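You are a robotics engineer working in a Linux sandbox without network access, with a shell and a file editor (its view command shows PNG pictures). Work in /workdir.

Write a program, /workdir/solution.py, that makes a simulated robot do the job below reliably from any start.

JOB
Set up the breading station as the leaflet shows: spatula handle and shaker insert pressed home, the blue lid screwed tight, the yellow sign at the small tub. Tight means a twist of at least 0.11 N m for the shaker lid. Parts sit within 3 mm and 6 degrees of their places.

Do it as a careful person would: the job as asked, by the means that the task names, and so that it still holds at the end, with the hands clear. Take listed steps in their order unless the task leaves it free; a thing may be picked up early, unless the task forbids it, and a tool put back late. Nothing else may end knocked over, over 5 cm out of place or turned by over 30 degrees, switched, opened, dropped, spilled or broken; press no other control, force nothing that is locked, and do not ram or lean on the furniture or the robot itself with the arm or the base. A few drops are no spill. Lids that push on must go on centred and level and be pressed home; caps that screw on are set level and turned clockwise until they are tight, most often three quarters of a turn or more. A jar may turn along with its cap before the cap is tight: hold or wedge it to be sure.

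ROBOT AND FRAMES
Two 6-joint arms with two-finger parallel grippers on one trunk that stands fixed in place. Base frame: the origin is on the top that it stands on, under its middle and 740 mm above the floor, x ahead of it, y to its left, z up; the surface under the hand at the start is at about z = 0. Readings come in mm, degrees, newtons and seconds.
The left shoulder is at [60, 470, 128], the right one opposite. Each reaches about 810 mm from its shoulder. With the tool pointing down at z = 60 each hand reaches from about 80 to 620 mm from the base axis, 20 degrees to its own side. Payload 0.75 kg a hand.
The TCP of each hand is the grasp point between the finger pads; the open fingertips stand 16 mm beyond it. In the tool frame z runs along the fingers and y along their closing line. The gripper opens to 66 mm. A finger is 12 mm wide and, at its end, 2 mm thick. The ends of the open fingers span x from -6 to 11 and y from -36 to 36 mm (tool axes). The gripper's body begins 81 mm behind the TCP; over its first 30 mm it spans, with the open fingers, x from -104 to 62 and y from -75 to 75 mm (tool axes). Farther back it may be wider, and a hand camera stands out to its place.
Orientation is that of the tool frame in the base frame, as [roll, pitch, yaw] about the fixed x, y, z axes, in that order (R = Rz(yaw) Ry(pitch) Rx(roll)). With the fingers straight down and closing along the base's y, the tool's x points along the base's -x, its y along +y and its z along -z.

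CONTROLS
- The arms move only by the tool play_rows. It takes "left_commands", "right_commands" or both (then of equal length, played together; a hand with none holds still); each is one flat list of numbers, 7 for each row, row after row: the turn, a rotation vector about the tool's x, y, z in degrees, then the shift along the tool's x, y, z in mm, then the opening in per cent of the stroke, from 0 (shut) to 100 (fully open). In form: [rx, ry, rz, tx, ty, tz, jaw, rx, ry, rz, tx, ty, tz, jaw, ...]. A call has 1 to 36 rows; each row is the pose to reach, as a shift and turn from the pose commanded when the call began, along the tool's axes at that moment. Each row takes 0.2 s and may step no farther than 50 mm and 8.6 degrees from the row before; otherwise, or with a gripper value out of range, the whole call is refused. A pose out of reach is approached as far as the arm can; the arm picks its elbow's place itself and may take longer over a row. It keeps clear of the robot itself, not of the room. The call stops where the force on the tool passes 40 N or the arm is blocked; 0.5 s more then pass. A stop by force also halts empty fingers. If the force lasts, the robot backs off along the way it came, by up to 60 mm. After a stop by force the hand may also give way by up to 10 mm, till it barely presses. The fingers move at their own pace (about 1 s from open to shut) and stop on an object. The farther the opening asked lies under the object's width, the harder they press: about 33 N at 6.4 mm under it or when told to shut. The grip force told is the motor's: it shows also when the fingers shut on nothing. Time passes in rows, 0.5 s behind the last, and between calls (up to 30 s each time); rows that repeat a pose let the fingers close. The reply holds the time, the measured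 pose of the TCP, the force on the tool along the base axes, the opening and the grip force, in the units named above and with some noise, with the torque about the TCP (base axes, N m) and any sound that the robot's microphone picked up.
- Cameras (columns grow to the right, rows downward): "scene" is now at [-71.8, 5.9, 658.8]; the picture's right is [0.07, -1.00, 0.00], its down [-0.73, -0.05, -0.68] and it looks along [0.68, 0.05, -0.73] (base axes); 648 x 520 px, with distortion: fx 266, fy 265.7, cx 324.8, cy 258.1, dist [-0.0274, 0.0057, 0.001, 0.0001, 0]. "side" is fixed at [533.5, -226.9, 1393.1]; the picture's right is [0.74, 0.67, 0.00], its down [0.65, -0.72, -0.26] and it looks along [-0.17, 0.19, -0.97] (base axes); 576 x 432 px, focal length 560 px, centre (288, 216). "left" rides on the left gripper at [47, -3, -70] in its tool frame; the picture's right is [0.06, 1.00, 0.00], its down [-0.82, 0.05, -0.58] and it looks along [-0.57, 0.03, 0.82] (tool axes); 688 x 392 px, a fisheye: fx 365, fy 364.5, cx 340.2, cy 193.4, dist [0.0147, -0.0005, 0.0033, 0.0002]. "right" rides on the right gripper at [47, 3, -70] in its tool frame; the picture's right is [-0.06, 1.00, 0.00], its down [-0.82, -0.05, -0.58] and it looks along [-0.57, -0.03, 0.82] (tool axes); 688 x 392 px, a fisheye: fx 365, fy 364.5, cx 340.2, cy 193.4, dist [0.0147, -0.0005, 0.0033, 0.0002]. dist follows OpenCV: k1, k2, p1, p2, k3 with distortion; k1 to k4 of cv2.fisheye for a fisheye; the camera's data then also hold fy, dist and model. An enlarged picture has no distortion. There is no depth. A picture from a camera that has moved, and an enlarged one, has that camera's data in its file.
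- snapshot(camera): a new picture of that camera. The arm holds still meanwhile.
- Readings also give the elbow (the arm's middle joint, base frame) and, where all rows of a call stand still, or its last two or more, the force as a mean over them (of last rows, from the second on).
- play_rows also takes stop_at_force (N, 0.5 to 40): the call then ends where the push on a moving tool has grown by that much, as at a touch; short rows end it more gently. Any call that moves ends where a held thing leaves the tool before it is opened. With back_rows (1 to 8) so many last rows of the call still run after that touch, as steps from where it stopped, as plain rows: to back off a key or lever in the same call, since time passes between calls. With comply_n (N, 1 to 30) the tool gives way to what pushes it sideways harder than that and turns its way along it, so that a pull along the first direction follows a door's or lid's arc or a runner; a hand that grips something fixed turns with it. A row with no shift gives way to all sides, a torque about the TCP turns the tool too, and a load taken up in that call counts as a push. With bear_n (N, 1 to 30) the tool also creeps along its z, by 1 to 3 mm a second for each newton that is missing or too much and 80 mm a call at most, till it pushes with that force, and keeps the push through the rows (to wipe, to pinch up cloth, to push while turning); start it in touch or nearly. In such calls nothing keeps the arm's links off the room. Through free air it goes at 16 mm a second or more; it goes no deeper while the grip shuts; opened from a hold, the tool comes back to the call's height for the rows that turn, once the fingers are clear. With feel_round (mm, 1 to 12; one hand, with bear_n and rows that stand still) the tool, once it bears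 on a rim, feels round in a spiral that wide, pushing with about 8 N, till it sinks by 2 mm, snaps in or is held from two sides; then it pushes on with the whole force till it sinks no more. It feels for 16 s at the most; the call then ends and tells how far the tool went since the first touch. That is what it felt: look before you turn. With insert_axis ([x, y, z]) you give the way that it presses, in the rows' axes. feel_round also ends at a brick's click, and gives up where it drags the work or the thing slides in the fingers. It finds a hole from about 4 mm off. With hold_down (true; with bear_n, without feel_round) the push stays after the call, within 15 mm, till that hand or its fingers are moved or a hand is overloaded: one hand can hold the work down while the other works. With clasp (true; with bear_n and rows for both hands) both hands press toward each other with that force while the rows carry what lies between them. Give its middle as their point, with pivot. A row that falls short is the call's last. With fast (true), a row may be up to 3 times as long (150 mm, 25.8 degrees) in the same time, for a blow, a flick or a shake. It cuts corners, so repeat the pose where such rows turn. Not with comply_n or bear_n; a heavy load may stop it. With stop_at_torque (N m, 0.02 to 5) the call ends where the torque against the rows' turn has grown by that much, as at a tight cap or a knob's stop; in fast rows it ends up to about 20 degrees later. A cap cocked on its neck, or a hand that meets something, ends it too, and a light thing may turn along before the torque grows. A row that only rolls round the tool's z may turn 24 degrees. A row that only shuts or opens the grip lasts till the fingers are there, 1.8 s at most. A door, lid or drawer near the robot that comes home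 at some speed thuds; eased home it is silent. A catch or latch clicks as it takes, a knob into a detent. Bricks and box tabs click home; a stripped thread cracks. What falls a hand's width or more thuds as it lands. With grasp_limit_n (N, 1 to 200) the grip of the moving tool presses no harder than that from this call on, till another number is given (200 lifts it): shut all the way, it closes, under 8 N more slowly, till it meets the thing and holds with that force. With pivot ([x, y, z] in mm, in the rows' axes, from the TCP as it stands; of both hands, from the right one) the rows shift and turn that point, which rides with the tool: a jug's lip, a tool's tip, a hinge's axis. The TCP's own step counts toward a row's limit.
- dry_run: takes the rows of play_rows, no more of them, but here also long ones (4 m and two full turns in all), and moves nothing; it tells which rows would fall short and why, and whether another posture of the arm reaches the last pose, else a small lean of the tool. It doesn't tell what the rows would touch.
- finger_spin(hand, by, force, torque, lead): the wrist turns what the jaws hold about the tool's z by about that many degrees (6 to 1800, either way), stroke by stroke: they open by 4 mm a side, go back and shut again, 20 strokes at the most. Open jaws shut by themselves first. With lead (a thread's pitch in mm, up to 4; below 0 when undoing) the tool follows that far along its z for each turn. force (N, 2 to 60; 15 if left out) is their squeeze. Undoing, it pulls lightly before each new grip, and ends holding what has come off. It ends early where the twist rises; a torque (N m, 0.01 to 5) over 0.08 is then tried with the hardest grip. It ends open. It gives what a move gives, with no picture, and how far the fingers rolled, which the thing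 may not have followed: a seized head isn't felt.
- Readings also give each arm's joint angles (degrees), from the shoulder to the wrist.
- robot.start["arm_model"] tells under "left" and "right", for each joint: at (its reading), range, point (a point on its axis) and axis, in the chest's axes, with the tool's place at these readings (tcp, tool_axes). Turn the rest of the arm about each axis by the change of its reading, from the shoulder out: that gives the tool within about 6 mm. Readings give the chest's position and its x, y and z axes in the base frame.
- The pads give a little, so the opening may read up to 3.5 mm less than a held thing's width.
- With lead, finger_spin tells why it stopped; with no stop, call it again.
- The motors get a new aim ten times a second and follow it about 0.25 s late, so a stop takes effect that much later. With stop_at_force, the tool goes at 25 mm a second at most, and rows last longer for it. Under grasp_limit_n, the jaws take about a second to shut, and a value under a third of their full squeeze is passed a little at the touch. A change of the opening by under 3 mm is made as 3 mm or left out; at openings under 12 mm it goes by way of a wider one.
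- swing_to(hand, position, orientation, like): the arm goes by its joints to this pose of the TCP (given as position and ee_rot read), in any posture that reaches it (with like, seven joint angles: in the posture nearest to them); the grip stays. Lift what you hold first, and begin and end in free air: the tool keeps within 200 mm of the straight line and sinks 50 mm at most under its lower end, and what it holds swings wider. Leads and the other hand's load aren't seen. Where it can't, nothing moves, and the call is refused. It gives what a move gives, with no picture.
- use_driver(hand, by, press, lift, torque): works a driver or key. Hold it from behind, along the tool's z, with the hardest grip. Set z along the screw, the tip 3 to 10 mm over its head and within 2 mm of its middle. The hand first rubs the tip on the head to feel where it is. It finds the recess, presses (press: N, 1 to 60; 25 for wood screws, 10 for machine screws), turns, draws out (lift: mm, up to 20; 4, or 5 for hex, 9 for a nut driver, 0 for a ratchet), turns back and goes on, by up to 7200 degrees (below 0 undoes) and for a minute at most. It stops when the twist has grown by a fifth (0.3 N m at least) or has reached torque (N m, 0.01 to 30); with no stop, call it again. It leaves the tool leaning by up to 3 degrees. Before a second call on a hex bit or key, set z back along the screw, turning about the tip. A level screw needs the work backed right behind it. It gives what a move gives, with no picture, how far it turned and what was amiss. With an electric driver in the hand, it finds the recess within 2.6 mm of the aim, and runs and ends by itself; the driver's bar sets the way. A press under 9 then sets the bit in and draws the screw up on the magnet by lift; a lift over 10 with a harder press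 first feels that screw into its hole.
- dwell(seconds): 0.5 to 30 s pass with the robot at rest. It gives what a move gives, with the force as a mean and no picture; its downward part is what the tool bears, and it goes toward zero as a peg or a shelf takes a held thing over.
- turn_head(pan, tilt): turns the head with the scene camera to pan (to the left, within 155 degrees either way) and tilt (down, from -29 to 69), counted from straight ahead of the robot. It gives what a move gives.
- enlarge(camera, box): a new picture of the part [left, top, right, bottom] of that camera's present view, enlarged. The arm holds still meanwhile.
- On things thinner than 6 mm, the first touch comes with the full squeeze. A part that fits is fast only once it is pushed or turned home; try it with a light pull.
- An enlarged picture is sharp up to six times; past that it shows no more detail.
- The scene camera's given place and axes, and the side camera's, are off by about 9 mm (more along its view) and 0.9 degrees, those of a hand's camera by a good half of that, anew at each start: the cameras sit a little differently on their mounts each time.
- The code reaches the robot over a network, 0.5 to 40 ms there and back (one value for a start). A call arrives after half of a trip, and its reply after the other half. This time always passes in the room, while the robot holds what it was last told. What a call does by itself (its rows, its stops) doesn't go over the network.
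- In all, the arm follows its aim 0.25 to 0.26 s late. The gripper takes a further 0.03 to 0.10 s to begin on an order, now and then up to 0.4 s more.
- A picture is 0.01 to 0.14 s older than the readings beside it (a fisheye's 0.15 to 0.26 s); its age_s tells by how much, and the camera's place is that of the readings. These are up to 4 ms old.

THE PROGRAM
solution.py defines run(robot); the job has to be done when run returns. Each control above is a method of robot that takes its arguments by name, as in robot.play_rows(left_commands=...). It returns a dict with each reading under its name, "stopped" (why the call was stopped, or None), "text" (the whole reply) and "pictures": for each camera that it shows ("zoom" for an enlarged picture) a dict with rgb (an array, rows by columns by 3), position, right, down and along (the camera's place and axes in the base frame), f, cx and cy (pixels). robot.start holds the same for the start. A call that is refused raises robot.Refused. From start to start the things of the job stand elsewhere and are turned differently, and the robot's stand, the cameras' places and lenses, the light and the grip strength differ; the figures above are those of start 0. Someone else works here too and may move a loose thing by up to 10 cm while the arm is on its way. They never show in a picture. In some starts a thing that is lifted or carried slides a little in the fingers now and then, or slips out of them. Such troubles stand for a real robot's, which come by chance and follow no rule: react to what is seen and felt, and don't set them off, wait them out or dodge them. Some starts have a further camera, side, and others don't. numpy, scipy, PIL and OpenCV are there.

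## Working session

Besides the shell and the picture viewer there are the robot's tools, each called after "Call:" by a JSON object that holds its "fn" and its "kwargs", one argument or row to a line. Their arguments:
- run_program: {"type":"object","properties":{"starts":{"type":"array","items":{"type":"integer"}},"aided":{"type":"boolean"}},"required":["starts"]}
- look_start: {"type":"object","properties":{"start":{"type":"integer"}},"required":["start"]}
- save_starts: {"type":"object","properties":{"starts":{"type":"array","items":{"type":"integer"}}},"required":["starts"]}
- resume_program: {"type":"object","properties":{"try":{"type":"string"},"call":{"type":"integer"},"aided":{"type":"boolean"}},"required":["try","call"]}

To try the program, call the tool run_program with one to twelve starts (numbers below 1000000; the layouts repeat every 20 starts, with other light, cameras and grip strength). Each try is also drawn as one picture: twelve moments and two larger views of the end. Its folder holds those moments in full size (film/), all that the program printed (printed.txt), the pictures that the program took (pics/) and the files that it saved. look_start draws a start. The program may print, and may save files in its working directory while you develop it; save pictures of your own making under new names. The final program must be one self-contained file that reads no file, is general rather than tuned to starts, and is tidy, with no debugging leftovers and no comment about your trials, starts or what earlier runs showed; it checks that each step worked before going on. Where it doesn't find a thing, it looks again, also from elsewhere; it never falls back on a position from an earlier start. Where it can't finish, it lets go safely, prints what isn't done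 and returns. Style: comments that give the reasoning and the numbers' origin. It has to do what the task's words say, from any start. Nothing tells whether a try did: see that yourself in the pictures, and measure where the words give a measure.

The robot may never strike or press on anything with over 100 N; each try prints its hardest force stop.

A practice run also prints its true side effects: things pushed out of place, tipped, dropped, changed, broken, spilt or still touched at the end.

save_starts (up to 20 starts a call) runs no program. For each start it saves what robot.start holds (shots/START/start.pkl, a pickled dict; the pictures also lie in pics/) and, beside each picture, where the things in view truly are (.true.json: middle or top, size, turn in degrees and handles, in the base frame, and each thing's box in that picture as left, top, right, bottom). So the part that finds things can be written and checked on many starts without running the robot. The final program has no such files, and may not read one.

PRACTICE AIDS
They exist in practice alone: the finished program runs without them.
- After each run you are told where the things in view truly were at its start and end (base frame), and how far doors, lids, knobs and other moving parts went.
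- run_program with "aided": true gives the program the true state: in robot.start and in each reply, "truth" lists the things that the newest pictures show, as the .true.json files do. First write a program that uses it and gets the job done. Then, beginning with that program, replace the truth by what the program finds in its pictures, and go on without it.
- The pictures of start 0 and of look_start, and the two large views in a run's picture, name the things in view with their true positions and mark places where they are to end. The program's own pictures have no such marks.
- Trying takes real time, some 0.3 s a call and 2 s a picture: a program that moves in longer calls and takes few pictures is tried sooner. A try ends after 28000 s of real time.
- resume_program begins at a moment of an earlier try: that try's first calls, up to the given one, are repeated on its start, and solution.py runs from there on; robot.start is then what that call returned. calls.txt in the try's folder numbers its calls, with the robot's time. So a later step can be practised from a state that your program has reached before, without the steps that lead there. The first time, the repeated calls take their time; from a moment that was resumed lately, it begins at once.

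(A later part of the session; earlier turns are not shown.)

```bash
cd /workdir; cut -c1-230 runs/009_start17/log.txt | grep -v "seek " | head -190; grep -n "seek\|enter" runs/009_start0/log.txt | cut -c1-120 | head -30
```

```text
   4.5   0.2          #1 play_rows l 19  F[4.1, 2.2, 3.5] T[0.08, -0.04, 0.14] w66.1  left joints allow a turn about the tool's z of: [160.0, -180.0]
   9.0   0.3          #2 play_rows r 19  F[4.7, -3.1, 5.3] T[-0.05, -0.03, -0.12] w66.1  right joints allow a turn about the tool's z of: [180.0, -160.0]
  10.1   0.3          #3 turn_head r 0 {'pan': 5, 'tilt': 58} F[5.5, -1.9, 5.7] T[-0.03, 0.04, -0.11] w66.1  
  11.1   0.4    picture 1 scene f 348
  11.1   1.6       board: q 0.78 n 260 sur 0 step [-0.6 -0.2  0.9] [-0.2  0.  -0.1]
  11.1   1.6    enter board [338.6  77.4   0. ] -178.1
  11.1   1.7    picture 2 scene f 1096
  11.1   1.7       board: q 0.86 n 260 sur 1 step [ 0.   0.3 -0.1] [ 0.1 -0.1 -0.1]
  11.1   1.8    picture 3 scene f 348
  11.1   3.2       leaflet: q 0.83 n 260 sur 0 step [ 1.3 -0.2  0.5] [-0.1 -0.8 -0.2]
  11.1   3.3    enter leaflet [624.6  78.6  -0. ] -88.9
  11.1   3.3    picture 4 scene f 348
  11.1   4.7    picture 5 scene f 993
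  11.1   6.1       utensil tray: q 0.73 n 260 sur 0 step [ 0.3 -0.2 -0.4] [ 0.  -0.1 -0. ]
  11.1   6.1    enter utensil tray [ 365.  -233.8    0. ] -75.2
  11.1   6.6       sifter: q 0.85 n 260 sur 0 step [-1.5  0.5  1.8] [ 0.1  0.2 -0. ]
  11.1   6.6    enter sifter [ 436.9 -166.8    4.4] -75.6
  11.1   7.3       shaker: q 0.80 n 260 sur 0 step [-1.2  0.5  2.2] [-0.2 -0.3  0.4]
  11.1   7.3    enter shaker [ 315.5 -177.2    4. ] -74.9
  11.1   7.4       lid: q 0.85 n 118 sur 0 step [-0.1  0.1  0.2] [-0.2  0.1  0.5]
  11.1   7.4    enter lid [ 265.5 -298.2    4.1] -74.8
  11.1   7.6       insert: q 0.80 n 150 sur 0 step [-0.7  0.4  1.4] [-0.3  0.2 -0. ]
  11.1   7.6    enter insert [ 234.7 -201.9    4.1] -75.1
  11.1   8.1       spatula head: q 0.83 n 117 sur 0 step [-0.5  0.2  0.3] [0.  0.2 0. ]
  11.1   8.1    enter spatula head [ 360.  -296.1    4. ] -75.1
  11.1   9.8       spatula handle: q 0.91 n 75 sur 0 step [-1.3  0.6  0.8] [-0.1 -0.1 -0.2]
  11.1   9.8    enter spatula handle [ 514.7 -291.     4. ] -76.1
  11.1   9.9    picture 6 scene f 348
  11.1  10.7    picture 7 scene f 1149
  11.1  11.2       tub tray: q 0.62 n 260 sur 0 step [-0.3 -0.4  0.7] [-0.1 -0.1 -0.1]
  11.1  11.3    enter tub tray [370.5 441.3  -0. ] -86.0
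  11.1  11.6       large tub: q 0.76 n 260 sur 0 step [-0.8 -0.8  1. ] [-0.1  0.1  0.1]
  11.1  11.6    enter large tub [442.9 478.1   4.4] -86.0
  11.1  12.0       small tub: q 0.79 n 260 sur 0 step [-0.9 -1.3  1.5] [-0.2  0.   0. ]
  11.1  12.0    enter small tub [278.  476.5   4.4] -86.3
  11.1  12.2       yellow sign: q 0.92 n 81 sur 0 step [ 0.8  0.8 -1.5] [-0.3  0.2  0.1]
  11.1  12.2    enter yellow sign [276.8 355.6   4. ] -86.5
  11.1  12.4       orange sign: q 0.91 n 78 sur 0 step [ 2.1  1.7 -3.2] [-0.3  0.5  0.1]
  11.1  12.4    enter orange sign [356.4 361.    3.9] -87.0
  11.1  12.5       route left via 0; ends 40 40
  27.1  12.5          #12 play_rows l 15  F[-0.3, 1.3, 4.4] T[0.13, 0.14, 0.1] w66.1  left joints allow a turn about the tool's z of: [130.0, -210.0]
  28.2  12.5          #13 play_rows l 2  F[0.7, 1.2, 4.3] T[0.13, 0.09, 0.12] w66.1  left joints allow a turn about the tool's z of: [130.0, -210.0]
  29.2  12.6    picture 8 left f 365
  29.2  12.9       left: q 0.88 n 251 sur 6 step [-6.1  1.3 -3.3] [ 0.   0.5 -0.2]
  29.2  13.1       board: q 0.63 n 260 sur 2 step [ -7.8 -18.3  10.1] [-1.1  0.7 -0.8]
  29.2  13.1    picture 9 scene f 1640
  29.2  13.4       left: q 0.50 n 197 sur 9 step [-2.   1.7  1.6] [-0.1 -0.9  0.3]
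  29.2  13.4       STATE left sd [1.  0.9 1.2 0.3 0.3 0.3] zeros [ 0.4 -0.2  0.6  1.6 -0.7  0.3]; right sd [12.7  9.2  7.4  2.2  2.3  2.8] zeros [0. 0. 0. 0. 0. 0.]
  29.2  13.4       route left via 0; ends 40 40
  32.0  13.5          #17 play_rows l 6  F[-7.5, -0.9, -3.3] T[0.1, -0.03, 0.13] w66.1  left joints allow a turn about the tool's z of: [70.0, -270.0]
  33.0  13.5    picture 10 left f 365
  33.0  13.8       left: q 0.92 n 252 sur 1 step [-0.2 -0.1 -0.2] [ 0.3  0.1 -0.1]
  33.0  14.0       board: q 0.60 n 260 sur 3 step [4.  0.9 3.3] [-0.6 -0.6  0.1]
  33.0  14.0    picture 11 scene f 2019
  33.0  14.3       left: q 0.48 n 233 sur 3 step [ 1.  -1.7 -0.9] [-0.2 -0.2 -0.3]
  33.0  14.3       STATE left sd [0.9 0.6 0.8 0.2 0.2 0.2] zeros [-0.8 -0.2  0.5  2.5 -0.6 -1.3]; right sd [12.5  8.8  7.4  2.2  2.3  2.8] zeros [0. 0. 0. 0. 0. 0.]
  33.0  14.4       route left via 0; ends 40 40
  37.4  14.5          #21 play_rows l 14  F[5.5, -0.6, 4.2] T[-0.08, -0.1, -0.11] w66.1  left joints allow a turn about the tool's z of: [150.0, -200.0]
  38.5  14.5    picture 12 left f 365
  38.5  14.9       left: q 0.90 n 250 sur 1 step [ 0.2  0.  -0.4] [-0.2  0.   0. ]
  38.5  15.1       tub tray: q 0.67 n 260 sur 14 step [ 4.5 -3.7 -2.1] [-0.7 -0.3 -0.2]
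  38.5  15.1       large tub: q 0.63 n 260 sur 6 step [ 0.1  2.2 -1. ] [0.1 0.1 0.2]
  38.5  15.2       small tub: q 0.81 n 260 sur 3 step [ 0.6  0.6 -1.2] [-0.   0.   0.1]
  38.5  15.3    picture 13 scene f 1941
  38.5  15.6       left: q 0.68 n 182 sur 11 step [0.9 0.  1.3] [ 0.7 -0.   0.3]
  38.5  15.6       STATE left sd [0.9 0.6 0.6 0.2 0.2 0.2] zeros [-0.8  0.2 -0.1  2.5 -0.3 -1.2]; right sd [12.5  8.7  7.4  2.2  2.3  2.8] zeros [0. 0. 0. 0. 0. 0.]
  38.5  15.6       route left via 0; ends 40 40
  42.2  15.6          #25 play_rows l 10  F[3.9, 2.6, 4.8] T[-0.05, 0.1, -0.06] w66.1  left joints allow a turn about the tool's z of: [160.0, -180.0]
  42.2  15.8       route right via 0; ends 40 40
  46.0  15.9          #26 play_rows r 15  F[-4.9, -3.4, -3.1] T[-0.17, 0.05, -0.03] w66.1  right joints allow a turn about the tool's z of: [180.0, -160.0]
  47.0  15.9          #27 play_rows r 2  F[-3.5, -6.3, -5.2] T[-0.15, 0.07, -0.03] w66.1  right joints allow a turn about the tool's z of: [180.0, -160.0]
  48.0  16.0    picture 14 right f 365
  48.0  16.3       right: q 0.86 n 259 sur 3 step [2.3 1.  4.4] [ 0.1 -0.1  0.1]
  48.0  16.6       board: q 0.73 n 260 sur 1 step [ 9.1 -5.6 -1.2] [-0.7 -1.4 -0.9]
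  48.0  16.6    picture 15 scene f 1590
  48.0  16.8       right: q 0.78 n 130 sur 6 step [ 0.7 -0.9  2.2] [-0.5 -0.5  0.5]
  48.0  16.8       STATE left sd [1.5 1.7 1.1 0.3 0.2 0.2] zeros [-1.   0.2 -0.1  2.6 -0.3 -1.2]; right sd [0.9 0.6 1.  0.3 0.3 0.3] zeros [-0.3 -0.1 -0.2  1.4  0.7 -1.1]
  48.0  16.9       route right via 0; ends 40 40
  50.9  16.9          #31 play_rows r 6  F[-9.6, -4.3, -5.4] T[-0.03, -0.08, -0.12] w66.1  right joints allow a turn about the tool's z of: [250.0, -90.0]
  51.9  16.9    picture 16 right f 365
  51.9  17.2       right: q 0.93 n 260 sur 0 step [ 0.1 -0.   0.1] [ 0.   0.1 -0. ]
  51.9  17.3       board: q 0.67 n 260 sur 3 step [-4.  -2.1 -4.9] [-0.6  0.3  0.2]
  51.9  17.3    picture 17 scene f 1885
  51.9  17.6       right: q 0.51 n 221 sur 10 step [-0.4  1.2 -1.7] [-0.7  0.5  0.6]
  51.9  17.6       STATE left sd [1.5 1.7 1.1 0.3 0.2 0.2] zeros [-1.1  0.2 -0.1  2.6 -0.3 -1.2]; right sd [0.9 0.6 0.8 0.2 0.2 0.2] zeros [-0.4  0.   0.   2.   0.4 -1.4]
  51.9  17.7       route right via 0; ends 40 40
  56.2  17.8          #35 play_rows r 14  F[6.9, 5.6, 4.3] T[0.11, -0.04, 0.1] w66.1  right joints allow a turn about the tool's z of: [150.0, -190.0]
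  57.3  17.8    picture 18 right f 365
  57.3  18.1       right: q 0.93 n 260 sur 0 step [-0.1 -0.1  0. ] [ 0.1 -0.1 -0.1]
  57.3  18.3       utensil tray: q 0.80 n 260 sur 6 step [-0.6  1.9  2.2] [ 0.1 -0.1 -0.3]
  57.3  18.3       sifter: q 0.82 n 260 sur 2 step [-0.7 -0.2  0.6] [ 0.  -0.2  0.1]
  57.3  18.3       shaker: q 0.66 n 260 sur 1 step [-0.6  0.3  0.5] [ 0.  -0.1 -0. ]
  57.3  18.4    picture 19 scene f 1835
  57.3  18.7       right: q 0.74 n 175 sur 9 step [-0.3 -0.1  0.6] [-0.9  0.4 -0.7]
  57.3  18.7       STATE left sd [1.5 1.7 1.1 0.3 0.2 0.2] zeros [-1.1  0.2 -0.   2.6 -0.3 -1.2]; right sd [0.8 0.5 0.6 0.1 0.1 0.2] zeros [-0.4  0.2  0.1  2.   0.4 -1.2]
  57.3  18.8       route right via 0; ends 40 40
  61.2  18.9          #39 play_rows r 11  F[3.7, -2.9, 5.0] T[0.05, -0.05, -0.11] w66.1  right joints allow a turn about the tool's z of: [180.0, -160.0]
  61.2  18.9 === CHECKPOINT before spatula head call 39
  61.2  19.1    plan spatula head: 91 picks 69 places, direct 0.3
  61.2  19.2       route right via 0; ends 40 27
  64.5  19.2          #40 play_rows r 12  F[1.1, -1.6, 4.1] T[-0.01, 0.03, 0.16] w32.9  right joints allow a turn about the tool's z of: [110.0, -230.0]
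  65.5  19.3    picture 20 scene f 2053
  65.5  19.6       spatula head: q 0.83 n 239 sur 0 step [-0.1  0.2 -0. ] [ 0.   0.2 -0. ]
  65.5  19.8       right: q 0.53 n 225 sur 2 step [-1.4  0.7 -0.7] [-0.3  0.3  0.4]
  65.5  19.9    picture 21 right f 365
  65.5  20.1       spatula head: q 0.67 n 195 sur 2 step [-0.5  0.7  0.8] [ 0.1 -0.2  0.3]
  65.5  20.4       utensil tray: q 0.59 n 260 sur 13 step [-2.6  2.7 -0.4] [0.3 0.2 0.1]
  65.5  20.4       sifter: q 0.87 n 237 sur 8 step [-1.7  0.9 -0.1] [0.  0.3 0.3]
  65.5  20.5       STATE spatula head vs right sd [0.56 0.55 0.48 0.32 0.39 0.27]; truth-est [1.7 2.  0.7] yaw 0 tilt 0/0 age 0
  68.4  20.5          #44 play_rows r 5  F[2.8, -0.4, 3.7] T[-0.04, 0.15, 0.02] w32.9  right joints allow a turn about the tool's z of: [110.0, -230.0]
  68.4  20.5       settle right [-1.2 -1.2  0.3] turn [-0.1 -0.2  0.1]
  69.5  20.5          #45 play_rows r 3  F[9.4, 2.8, -2.6] T[-0.04, 0.14, 0.07] w32.9  right joints allow a turn about the tool's z of: [110.0, -230.0]
  69.5  20.5       settle right [ 2.  -1.   0.4] turn [-0.3 -0.2  0.1]
  70.7  20.5          #46 play_rows r 3  F[-8.7, -0.3, 0.6] T[-0.04, 0.01, -0.03] w32.9  right joints allow a turn about the tool's z of: [110.0, -230.0]
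  70.7  20.5       settle right [-0.1 -1.  -0.3] turn [-0.2  0.   0.1]
  71.9  20.5          #47 play_rows r 3  F[2.8, 1.3, 1.7] T[0.04, -0.06, -0.02] w32.9  right joints allow a turn about the tool's z of: [110.0, -230.0]
  71.9  20.5       settle right [-0.1 -0.5  0.7] turn [-0.  -0.   0.2]
  73.2  20.5          #48 play_rows r 2  F[6.1, 0.9, 5.0] T[-0.06, 0.12, 0.13] w10.8  right joints allow a turn about the tool's z of: [110.0, -230.0]
  73.2  20.5    gripped spatula head: 10.8 26.8
  75.0  20.6          #49 play_rows r 6  F[-0.5, 1.1, -6.0] T[0.04, -0.15, -0.03] w10.8  right joints allow a turn about the tool's z of: [100.0, -240.0]
  75.0  20.9       route right via 1; ends 19 22
  79.1  21.1          #50 play_rows r 15  F[-9.1, -5.1, -2.0] T[0.03, 0.15, -0.12] w10.8  right joints allow a turn about the tool's z of: [170.0, -180.0]
  82.6  21.1          #51 play_rows r 15  F[-8.8, -9.7, -4.0] T[0.11, -0.01, -0.07] w10.8  right joints allow a turn about the tool's z of: [230.0, -120.0]
  85.6  21.1          #52 play_rows r 12  F[-5.1, -13.4, -1.9] T[0.04, 0.15, -0.18] w10.8  right joints allow a turn about the tool's z of: [270.0, -70.0]
  85.6  21.3       route left via 0; ends 40 40
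  89.9  21.5          #53 play_rows l 17  F[-9.0, 0.2, -2.7] T[0.1, 0.14, 0.08] w66.1  left joints allow a turn about the tool's z of: [110.0, -240.0]
  92.4  21.5          #54 play_rows l 10  F[-9.4, 4.5, 0.8] T[0.18, 0.08, 0.0] w66.1  left joints allow a turn about the tool's z of: [80.0, -270.0]
  93.5  21.5    picture 22 left f 365
  93.5  21.8       board: q 0.63 n 260 sur 10 step [-4.1 -3.3 -1.1] [-0.1  0.2 -0.2]
  93.5  21.8    picture 23 scene f 2069
  93.5  21.8       spatula head: not in view
  93.5  21.9       board: q 0.94 n 158 sur 1 step [ 0.   0.2 -0. ] [ 0. -0. -0.]
  93.5  21.9    picture 24 right f 365
  93.5  22.2       board: q 0.79 n 194 sur 3 step [ 0.8  1.6 -0.5] [-0.1 -0.1  0.1]
  93.5  22.5       spatula head: q 0.74 n 252 sur 1 step [ 0.1 -0.  -1.1] [-0.2  0.7  0.4]
  93.5  22.6    picture 25 left f 1208
  93.5  22.8       board: q 0.77 n 89 sur 0 step [-0.1 -0.1 -0.2] [ 0. -0. -0.]
  93.5  23.0       spatula head: q 0.65 n 260 sur 2 step [ 0.8 -0.4 -0.3] [-0.1  0.2 -0. ]
  93.5  23.0       STATE spatula head vs board sd [0.32 0.82 0.29 0.7  0.24 0.29]; slid [-0.8  0.3  0.4  0.  -0.8 -0.5]; truth-est [0.3 1.1 0.1] yaw -1 tilt 1/1 age 0
  96.3  23.0          #60 play_rows r 3  F[1.0, 2.7, 2.9] T[-0.13, 0.09, 0.01] w10.8  right joints allow a turn about the tool's z of: [270.0, -70.0]
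  96.3  23.1       settle right [-1.7 -0.1  0.6] turn [-0.  -0.1  0. ]
  97.9  23.1          #61 play_rows r 5  F[7.1, 12.6, -2.3] T[0.03, -0.02, 0.12] w10.8  right joints allow a turn about the tool's z of: [270.0, -70.0]
  97.9  23.1       settle right [-1.   1.7  0.6] turn [0.2 0.  0.1]
  99.1  23.1          #62 play_rows r 3  F[-5.1, -12.3, -1.4] T[-0.12, 0.06, -0.05] w10.8  right joints allow a turn about the tool's z of: [270.0, -70.0]
  99.1  23.1       settle right [-1.3  0.3 -0.8] turn [0.1 0.1 0.1]
 100.2  23.1          #63 play_rows r 3  F[0.1, -1.0, 3.0] T[0.03, -0.07, -0.02] w10.8  right joints allow a turn about the tool's z of: [270.0, -70.0]
 100.2  23.1       settle right [-0.8 -0.1 -0.5] turn [0.1 0.1 0.1]
 101.8  23.1          #64 play_rows r 5  F[2.7, 7.3, -1.3] T[-0.06, 0.08, -0.14] w10.8  right joints allow a turn about the tool's z of: [270.0, -70.0]
 102.8  23.2    picture 26 scene f 2073
 102.8  23.2       spatula head: not in view
 102.8  23.2       board: q 0.90 n 174 sur 0 step [0.1 0.1 0. ] [-0. -0. -0.]
 102.8  23.2    picture 27 right f 365
 102.8  23.3       board: q 0.76 n 188 sur 0 step [ 0.1  0.1 -0.2] [-0.1  0.   0. ]
 102.8  23.6       spatula head: q 0.78 n 260 sur 0 step [-0.2  0.   0. ] [0.1 0.  0.2]
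 102.8  23.8    picture 28 left f 1476
 102.8  24.1       board: q 0.82 n 77 sur 0 step [ 0.  -0.1 -0. ] [-0. -0. -0.]
 102.8  24.4       spatula head: q 0.78 n 260 sur 1 step [ 0.3 -0.1  0.2] [-0.   0.1 -0. ]
 102.8  24.4       STATE spatula head vs board sd [0.26 0.3  0.26 0.2  0.19 0.22]; slid [-0.8  0.2  0.3  0.2 -0.8 -0.6]; truth-est [ 0.   1.9 -0.1] yaw -0 tilt 1/0 age 0
 102.8  24.4    lined up spatula head: [ -0.3   0.3 -46.6  -0.1   0.   -0.1]
 102.8  24.4 === CHECKPOINT lined up spatula head call 68
 105.8  24.4          #69 play_rows r 5  F[-6.6, -14.2, -2.1] T[0.11, -0.08, 0.01] w10.8  right joints allow a turn about the tool's z of: [270.0, -70.0]
 105.8  24.4    entered spatula head: [ -0.9  -1.4 -37.3   0.5  -0.4   0. ]
 107.6  24.4          #70 play_rows r 6  F[-4.6, 1.2, 25.5] T[-0.72, 0.12, -0.36] w11.5  right joints allow a turn about the tool's z of: [270.0, -80.0]
 107.6  24.4    lowered spatula head: [ -4.9  -9.  -34.1  -1.6   3.   -0.9]
 109.4  24.5          #71 play_rows r 2  F[1.3, 1.7, 0.9] T[-0.14, 0.02, -0.04] w18.5  right hand out of reach, approached as far as the arm can: row 1 (row 1: the arm can't take that pose from this posture; short by 0.0 mm and 4.
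 111.0  24.5          #72 play_rows r 5  F[5.4, 13.3, -0.9] T[-0.01, -0.09, 0.13] w18.5  right joints allow a turn about the tool's z of: [260.0, -80.0]
 112.0  24.6    picture 29 scene f 2071
 112.0  24.6       spatula head: not in view
 112.0  24.6       board: q 0.89 n 140 sur 0 step [0.1 0.1 0. ] [-0.  0.  0.]
 112.0  24.6    picture 30 right f 365
 112.0  24.7       board: q 0.68 n 232 sur 1 step [0.4 0.1 0. ] [-0.1 -0.  -0. ]
 112.0  25.0       spatula head: q 0.21 n 219 sur 8 step [-1.3  0.3 -3.2] [ 0.3 -2.9  0.4]
 112.0  25.0    picture 31 left f 1484
 112.0  25.3       board: q 0.83 n 32 sur 0 step [ 0.2 -0.1 -0.1] [0. 0. 0.]
 112.0  25.5       spatula head: q 0.33 n 260 sur 7 step [-1.8  0.5 -2.7] [0.  2.1 0.2]
 112.0  25.5       STATE spatula head vs board sd [1.05 1.06 2.03 1.51 1.51 1.52]; truth-est [ -2.6  -7.5 -33.5] yaw -1 tilt 3/3 age 0
 112.0  25.5    RESULT spatula head: [ -4.8  -9.  -34.   -1.6   3.   -0.9]
 112.0  25.5 === CHECKPOINT before spatula handle call 76
 112.0  25.8    plan spatula handle: 88 picks 69 places, direct 1.3
 112.0  25.9       route left via 0; ends 40 40
 118.2  26.0          #77 play_rows l 20  F[6.6, 3.2, 3.9] T[-0.02, -0.13, -0.13] w66.1  left joints allow a turn about the tool's z of: [140.0, -200.0]
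 120.1  26.0          #78 play_rows l 7  F[4.1, 3.6, 4.3] T[0.03, -0.11, -0.14] w66.1  left joints allow a turn about the tool's z of: [160.0, -180.0]
 120.1  26.8       route right via 1; ends 16 15
 126.9  26.9          #79 play_rows r 27  F[2.0, 1.4, 3.1] T[-0.09, -0.05, -0.09] w27.6  right joints allow a turn about the tool's z of: [280.0, -60.0]
 128.1  26.9          #80 play_rows r 3  F[2.7, -0.3, 3.8] T[-0.15, -0.07, -0.06] w27.6  right joints allow a turn about the tool's z of: [280.0, -60.0]
 129.1  27.0    picture 32 scene f 2038
 129.1  27.3       spatula handle: q 0.56 n 260 sur 0 step [ 2.2 -0.7  0.1] [ 0.1  0.  -0.3]
 129.1  27.5       right: q 0.59 n 184 sur 20 step [-1.3  1.7 -1.1] [-0.2 -0.5  1.8]
 129.1  27.6    picture 33 right f 365
 129.1  27.9       spatula handle: q 0.09 n 257 sur 1 step [ 3.3 -1.5 -0.4] [-0.4 -0.9 -0.6]
5:  11.8   1.5       seek board [372.  68.   0.] -89 0.77 -> 0.61
6:  11.8   1.6       seek board [396.  68.   0.] -93 0.73 -> 0.63
7:  11.8   1.7       seek board [ 624. -149.    0.] -89 0.71 -> 0.41
8:  11.8   1.7       seek board [372.  56.   0.] -98 0.69 -> 0.63
10:  11.8   1.8    enter board [376.9  63.6   0. ] -89.4
14:  11.8   3.1       seek leaflet [615.  70.   0.] -89 0.79 -> 0.85
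15:  11.8   3.2       seek leaflet [603.  58.   0.] -82 0.74 -> 0.86
16:  11.8   3.4       seek leaflet [ 458. -293.    0.] 96 0.69 -> 0.5
17:  11.8   3.6       seek leaflet [ 458. -329.    0.] 93 0.68 -> 0.51
19:  11.8   3.6    enter leaflet [6.092e+02 6.460e+01 1.000e-01] -88.0
21:  11.8   4.7       seek utensil tray [342. 377.   0.] 100 0.60 -> 0.58
22:  11.8   4.8       seek utensil tray [354. 377.   0.] -80 0.59 -> 0.59
23:  11.8   4.9       seek utensil tray [ 306. -263.    0.] 17 0.57 -> 0.46
24:  11.8   5.0       seek utensil tray [ 354. -287.    0.] -75 0.56 -> 0.76
26:  11.8   5.6       seek utensil tray [ 359. -285.    0.] -76 0.76 -> 0.71
27:  11.8   5.7       seek utensil tray [ 359. -285.    0.] 108 0.75 -> 0.58
28:  11.8   6.0       seek tub tray [ 359. -285.    0.] 104 0.83 -> 0.76
29:  11.8   6.1       seek tub tray [ 359. -285.    0.] 90 0.70 -> 0.67
31:  11.8   6.1    enter tub tray [ 366.5 -289.5   -0. ] 105.3
32:  11.8   6.3       seek large tub [ 409. -202.    4.] 15 0.70 -> 0.48
33:  11.8   6.4       seek large tub [ 415. -221.    4.] 5 0.69 -> 0.48
34:  11.8   6.4       seek large tub [ 428. -208.    4.] 15 0.68 -> 0.5
36:  11.8   6.5    enter large tub [ 412.4 -209.     4.3] 105.5
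37:  11.8   6.6       seek small tub [ 422. -208.    4.] 12 0.87 -> 0.54
38:  11.8   6.7       seek small tub [ 429. -208.    4.] 24 0.85 -> 0.52
39:  11.8   6.8       seek small tub [ 422. -195.    4.] 18 0.84 -> 0.52
41:  11.8   6.8    enter small tub [ 406.4 -203.7    4.7] 105.4
42:  11.8   6.9       seek orange sign [ 542. -362.    4.] 153 0.71 -> 0.82
43:  11.8   7.0       seek orange sign [ 532. -356.    4.] 153 0.66 -> 0.82
44:  11.8   7.0       seek orange sign [ 522. -349.    4.] 153 0.61 -> 0.69
```

```bash
cd /workdir && ls -la . src dev runs | head -120 && wc -l src/*
```

```text
.:
total 7488
drwxr-xr-x  8 agent agent    4096 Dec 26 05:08 .
drwxr-xr-x 22 root  root     4096 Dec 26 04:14 ..
drwxr-xr-x  2 agent agent    4096 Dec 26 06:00 dev
-rw-r--r--  1 agent agent 2656982 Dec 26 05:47 m0.png
-rw-r--r--  1 agent agent 1127455 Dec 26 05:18 m1.png
-rw-r--r--  1 agent agent 1102516 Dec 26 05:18 m2.png
-rw-r--r--  1 agent agent 1618473 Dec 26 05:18 m3.png
-rw-r--r--  1 agent agent 1013869 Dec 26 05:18 m4.png
drwxr-xr-x  2 agent agent    4096 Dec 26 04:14 pics
drwxr-xr-x 27 agent agent    4096 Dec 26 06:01 runs
drwxr-xr-x 22 agent agent    4096 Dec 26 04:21 shots
-rw-r--r--  1 agent agent   96432 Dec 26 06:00 solution.py
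drwxr-xr-x  2 agent agent    4096 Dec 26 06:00 src
drwxr-xr-x  3 agent agent    4096 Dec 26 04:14 start0

dev:
total 1232
drwxr-xr-x 2 agent agent   4096 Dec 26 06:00 .
drwxr-xr-x 8 agent agent   4096 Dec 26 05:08 ..
-rw-r--r-- 1 agent agent   3509 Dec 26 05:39 ba.py
-rw-r--r-- 1 agent agent   1019 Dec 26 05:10 ba_init.py
-rw-r--r-- 1 agent agent    950 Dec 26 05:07 ba_show.py
-rw-r--r-- 1 agent agent  13517 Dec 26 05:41 bodies.pkl
-rwxr-xr-x 1 agent agent    439 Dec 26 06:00 build.sh
-rw-r--r-- 1 agent agent   3076 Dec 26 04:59 bundle.py
-rw-r--r-- 1 agent agent   4140 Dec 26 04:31 collect.py
-rw-r--r-- 1 agent agent   6457 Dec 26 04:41 collect2.py
-rw-r--r-- 1 agent agent   2679 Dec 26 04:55 collect3.py
-rw-r--r-- 1 agent agent   4254 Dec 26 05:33 collect4.py
-rw-r--r-- 1 agent agent   1308 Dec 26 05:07 crop.py
-rw-r--r-- 1 agent agent   2699 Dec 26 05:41 dim.json
-rw-r--r-- 1 agent agent 548913 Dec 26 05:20 err.pkl
-rw-r--r-- 1 agent agent   1011 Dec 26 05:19 err1.py
-rw-r--r-- 1 agent agent    521 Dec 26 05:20 err2.py
-rw-r--r-- 1 agent agent   2744 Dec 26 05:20 err3.py
-rw-r--r-- 1 agent agent   1024 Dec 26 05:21 err4.py
-rw-r--r-- 1 agent agent    912 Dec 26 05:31 err5.py
-rw-r--r-- 1 agent agent   4021 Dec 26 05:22 fing.py
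-rw-r--r-- 1 agent agent   6395 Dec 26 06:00 hooks.py
-rw-r--r-- 1 agent agent 525539 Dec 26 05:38 lag.pkl
-rw-r--r-- 1 agent agent    693 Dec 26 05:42 lay.py
-rw-r--r-- 1 agent agent   1400 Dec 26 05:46 lib.py
-rw-r--r-- 1 agent agent   5303 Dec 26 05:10 models_p.py
-rw-r--r-- 1 agent agent    747 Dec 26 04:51 mos.py
-rw-r--r-- 1 agent agent    693 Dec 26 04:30 t1.py
-rw-r--r-- 1 agent agent   1456 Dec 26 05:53 t10.py
-rw-r--r-- 1 agent agent   1605 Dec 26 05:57 t11.py
-rw-r--r-- 1 agent agent    445 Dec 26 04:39 t2.py
-rw-r--r-- 1 agent agent   2546 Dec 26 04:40 t3.py
-rw-r--r-- 1 agent agent    982 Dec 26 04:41 t4.py
-rw-r--r-- 1 agent agent    552 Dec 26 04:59 t5.py
-rw-r--r-- 1 agent agent   1258 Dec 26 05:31 t6.py
-rw-r--r-- 1 agent agent    907 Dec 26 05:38 t7.py
-rw-r--r-- 1 agent agent   2064 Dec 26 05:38 t8.py
-rw-r--r-- 1 agent agent   2519 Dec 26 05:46 t9.py

runs:
total 108
drwxr-xr-x 27 agent agent 4096 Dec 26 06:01 .
drwxr-xr-x  8 agent agent 4096 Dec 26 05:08 ..
drwxr-xr-x  3 agent agent 4096 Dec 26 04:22 002_start1
drwxr-xr-x  4 agent agent 4096 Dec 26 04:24 003_start9
drwxr-xr-x  4 agent agent 4096 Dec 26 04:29 004_start0
drwxr-xr-x  4 agent agent 4096 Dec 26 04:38 005_start0
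drwxr-xr-x  4 agent agent 4096 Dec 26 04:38 005_start12
drwxr-xr-x  4 agent agent 4096 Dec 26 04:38 005_start17
drwxr-xr-x  4 agent agent 4096 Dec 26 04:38 005_start9
drwxr-xr-x  4 agent agent 4096 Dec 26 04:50 006_start13
drwxr-xr-x  4 agent agent 4096 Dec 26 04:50 006_start2
drwxr-xr-x  4 agent agent 4096 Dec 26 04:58 007_start5
drwxr-xr-x  4 agent agent 4096 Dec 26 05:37 008_start0
drwxr-xr-x  4 agent agent 4096 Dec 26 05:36 008_start1
drwxr-xr-x  4 agent agent 4096 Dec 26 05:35 008_start11
drwxr-xr-x  4 agent agent 4096 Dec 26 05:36 008_start12
drwxr-xr-x  4 agent agent 4096 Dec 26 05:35 008_start15
drwxr-xr-x  4 agent agent 4096 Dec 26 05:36 008_start17
drwxr-xr-x  4 agent agent 4096 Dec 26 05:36 008_start18
drwxr-xr-x  4 agent agent 4096 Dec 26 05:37 008_start2
drwxr-xr-x  4 agent agent 4096 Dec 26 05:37 008_start3
drwxr-xr-x  4 agent agent 4096 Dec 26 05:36 008_start4
drwxr-xr-x  4 agent agent 4096 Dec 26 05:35 008_start7
drwxr-xr-x  4 agent agent 4096 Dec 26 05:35 008_start9
drwxr-xr-x  5 agent agent 4096 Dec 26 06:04 009_start0
drwxr-xr-x  5 agent agent 4096 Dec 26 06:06 009_start17
drwxr-xr-x  5 agent agent 4096 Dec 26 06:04 009_start9

src:
total 124
drwxr-xr-x 2 agent agent  4096 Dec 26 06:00 .
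drwxr-xr-x 8 agent agent  4096 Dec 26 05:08 ..
-rw-r--r-- 1 agent agent  5553 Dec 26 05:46 a_geom.py
-rw-r--r-- 1 agent agent  5289 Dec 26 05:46 b_shapes.py
-rw-r--r-- 1 agent agent  8193 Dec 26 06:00 c_models.py
-rw-r--r-- 1 agent agent 16902 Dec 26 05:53 d_vision.py
-rw-r--r-- 1 agent agent  4920 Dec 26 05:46 e_belief.py
-rw-r--r-- 1 agent agent  8756 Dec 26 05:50 f_arm.py
-rw-r--r-- 1 agent agent 12592 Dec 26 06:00 g_sight.py
-rw-r--r-- 1 agent agent 13261 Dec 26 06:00 h_plan.py
-rw-r--r-- 1 agent agent 14464 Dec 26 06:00 i_job.py
  147 src/a_geom.py
  110 src/b_shapes.py
  162 src/c_models.py
  293 src/d_vision.py
  119 src/e_belief.py
  154 src/f_arm.py
  203 src/g_sight.py
  232 src/h_plan.py
  295 src/i_job.py
 1715 total
```

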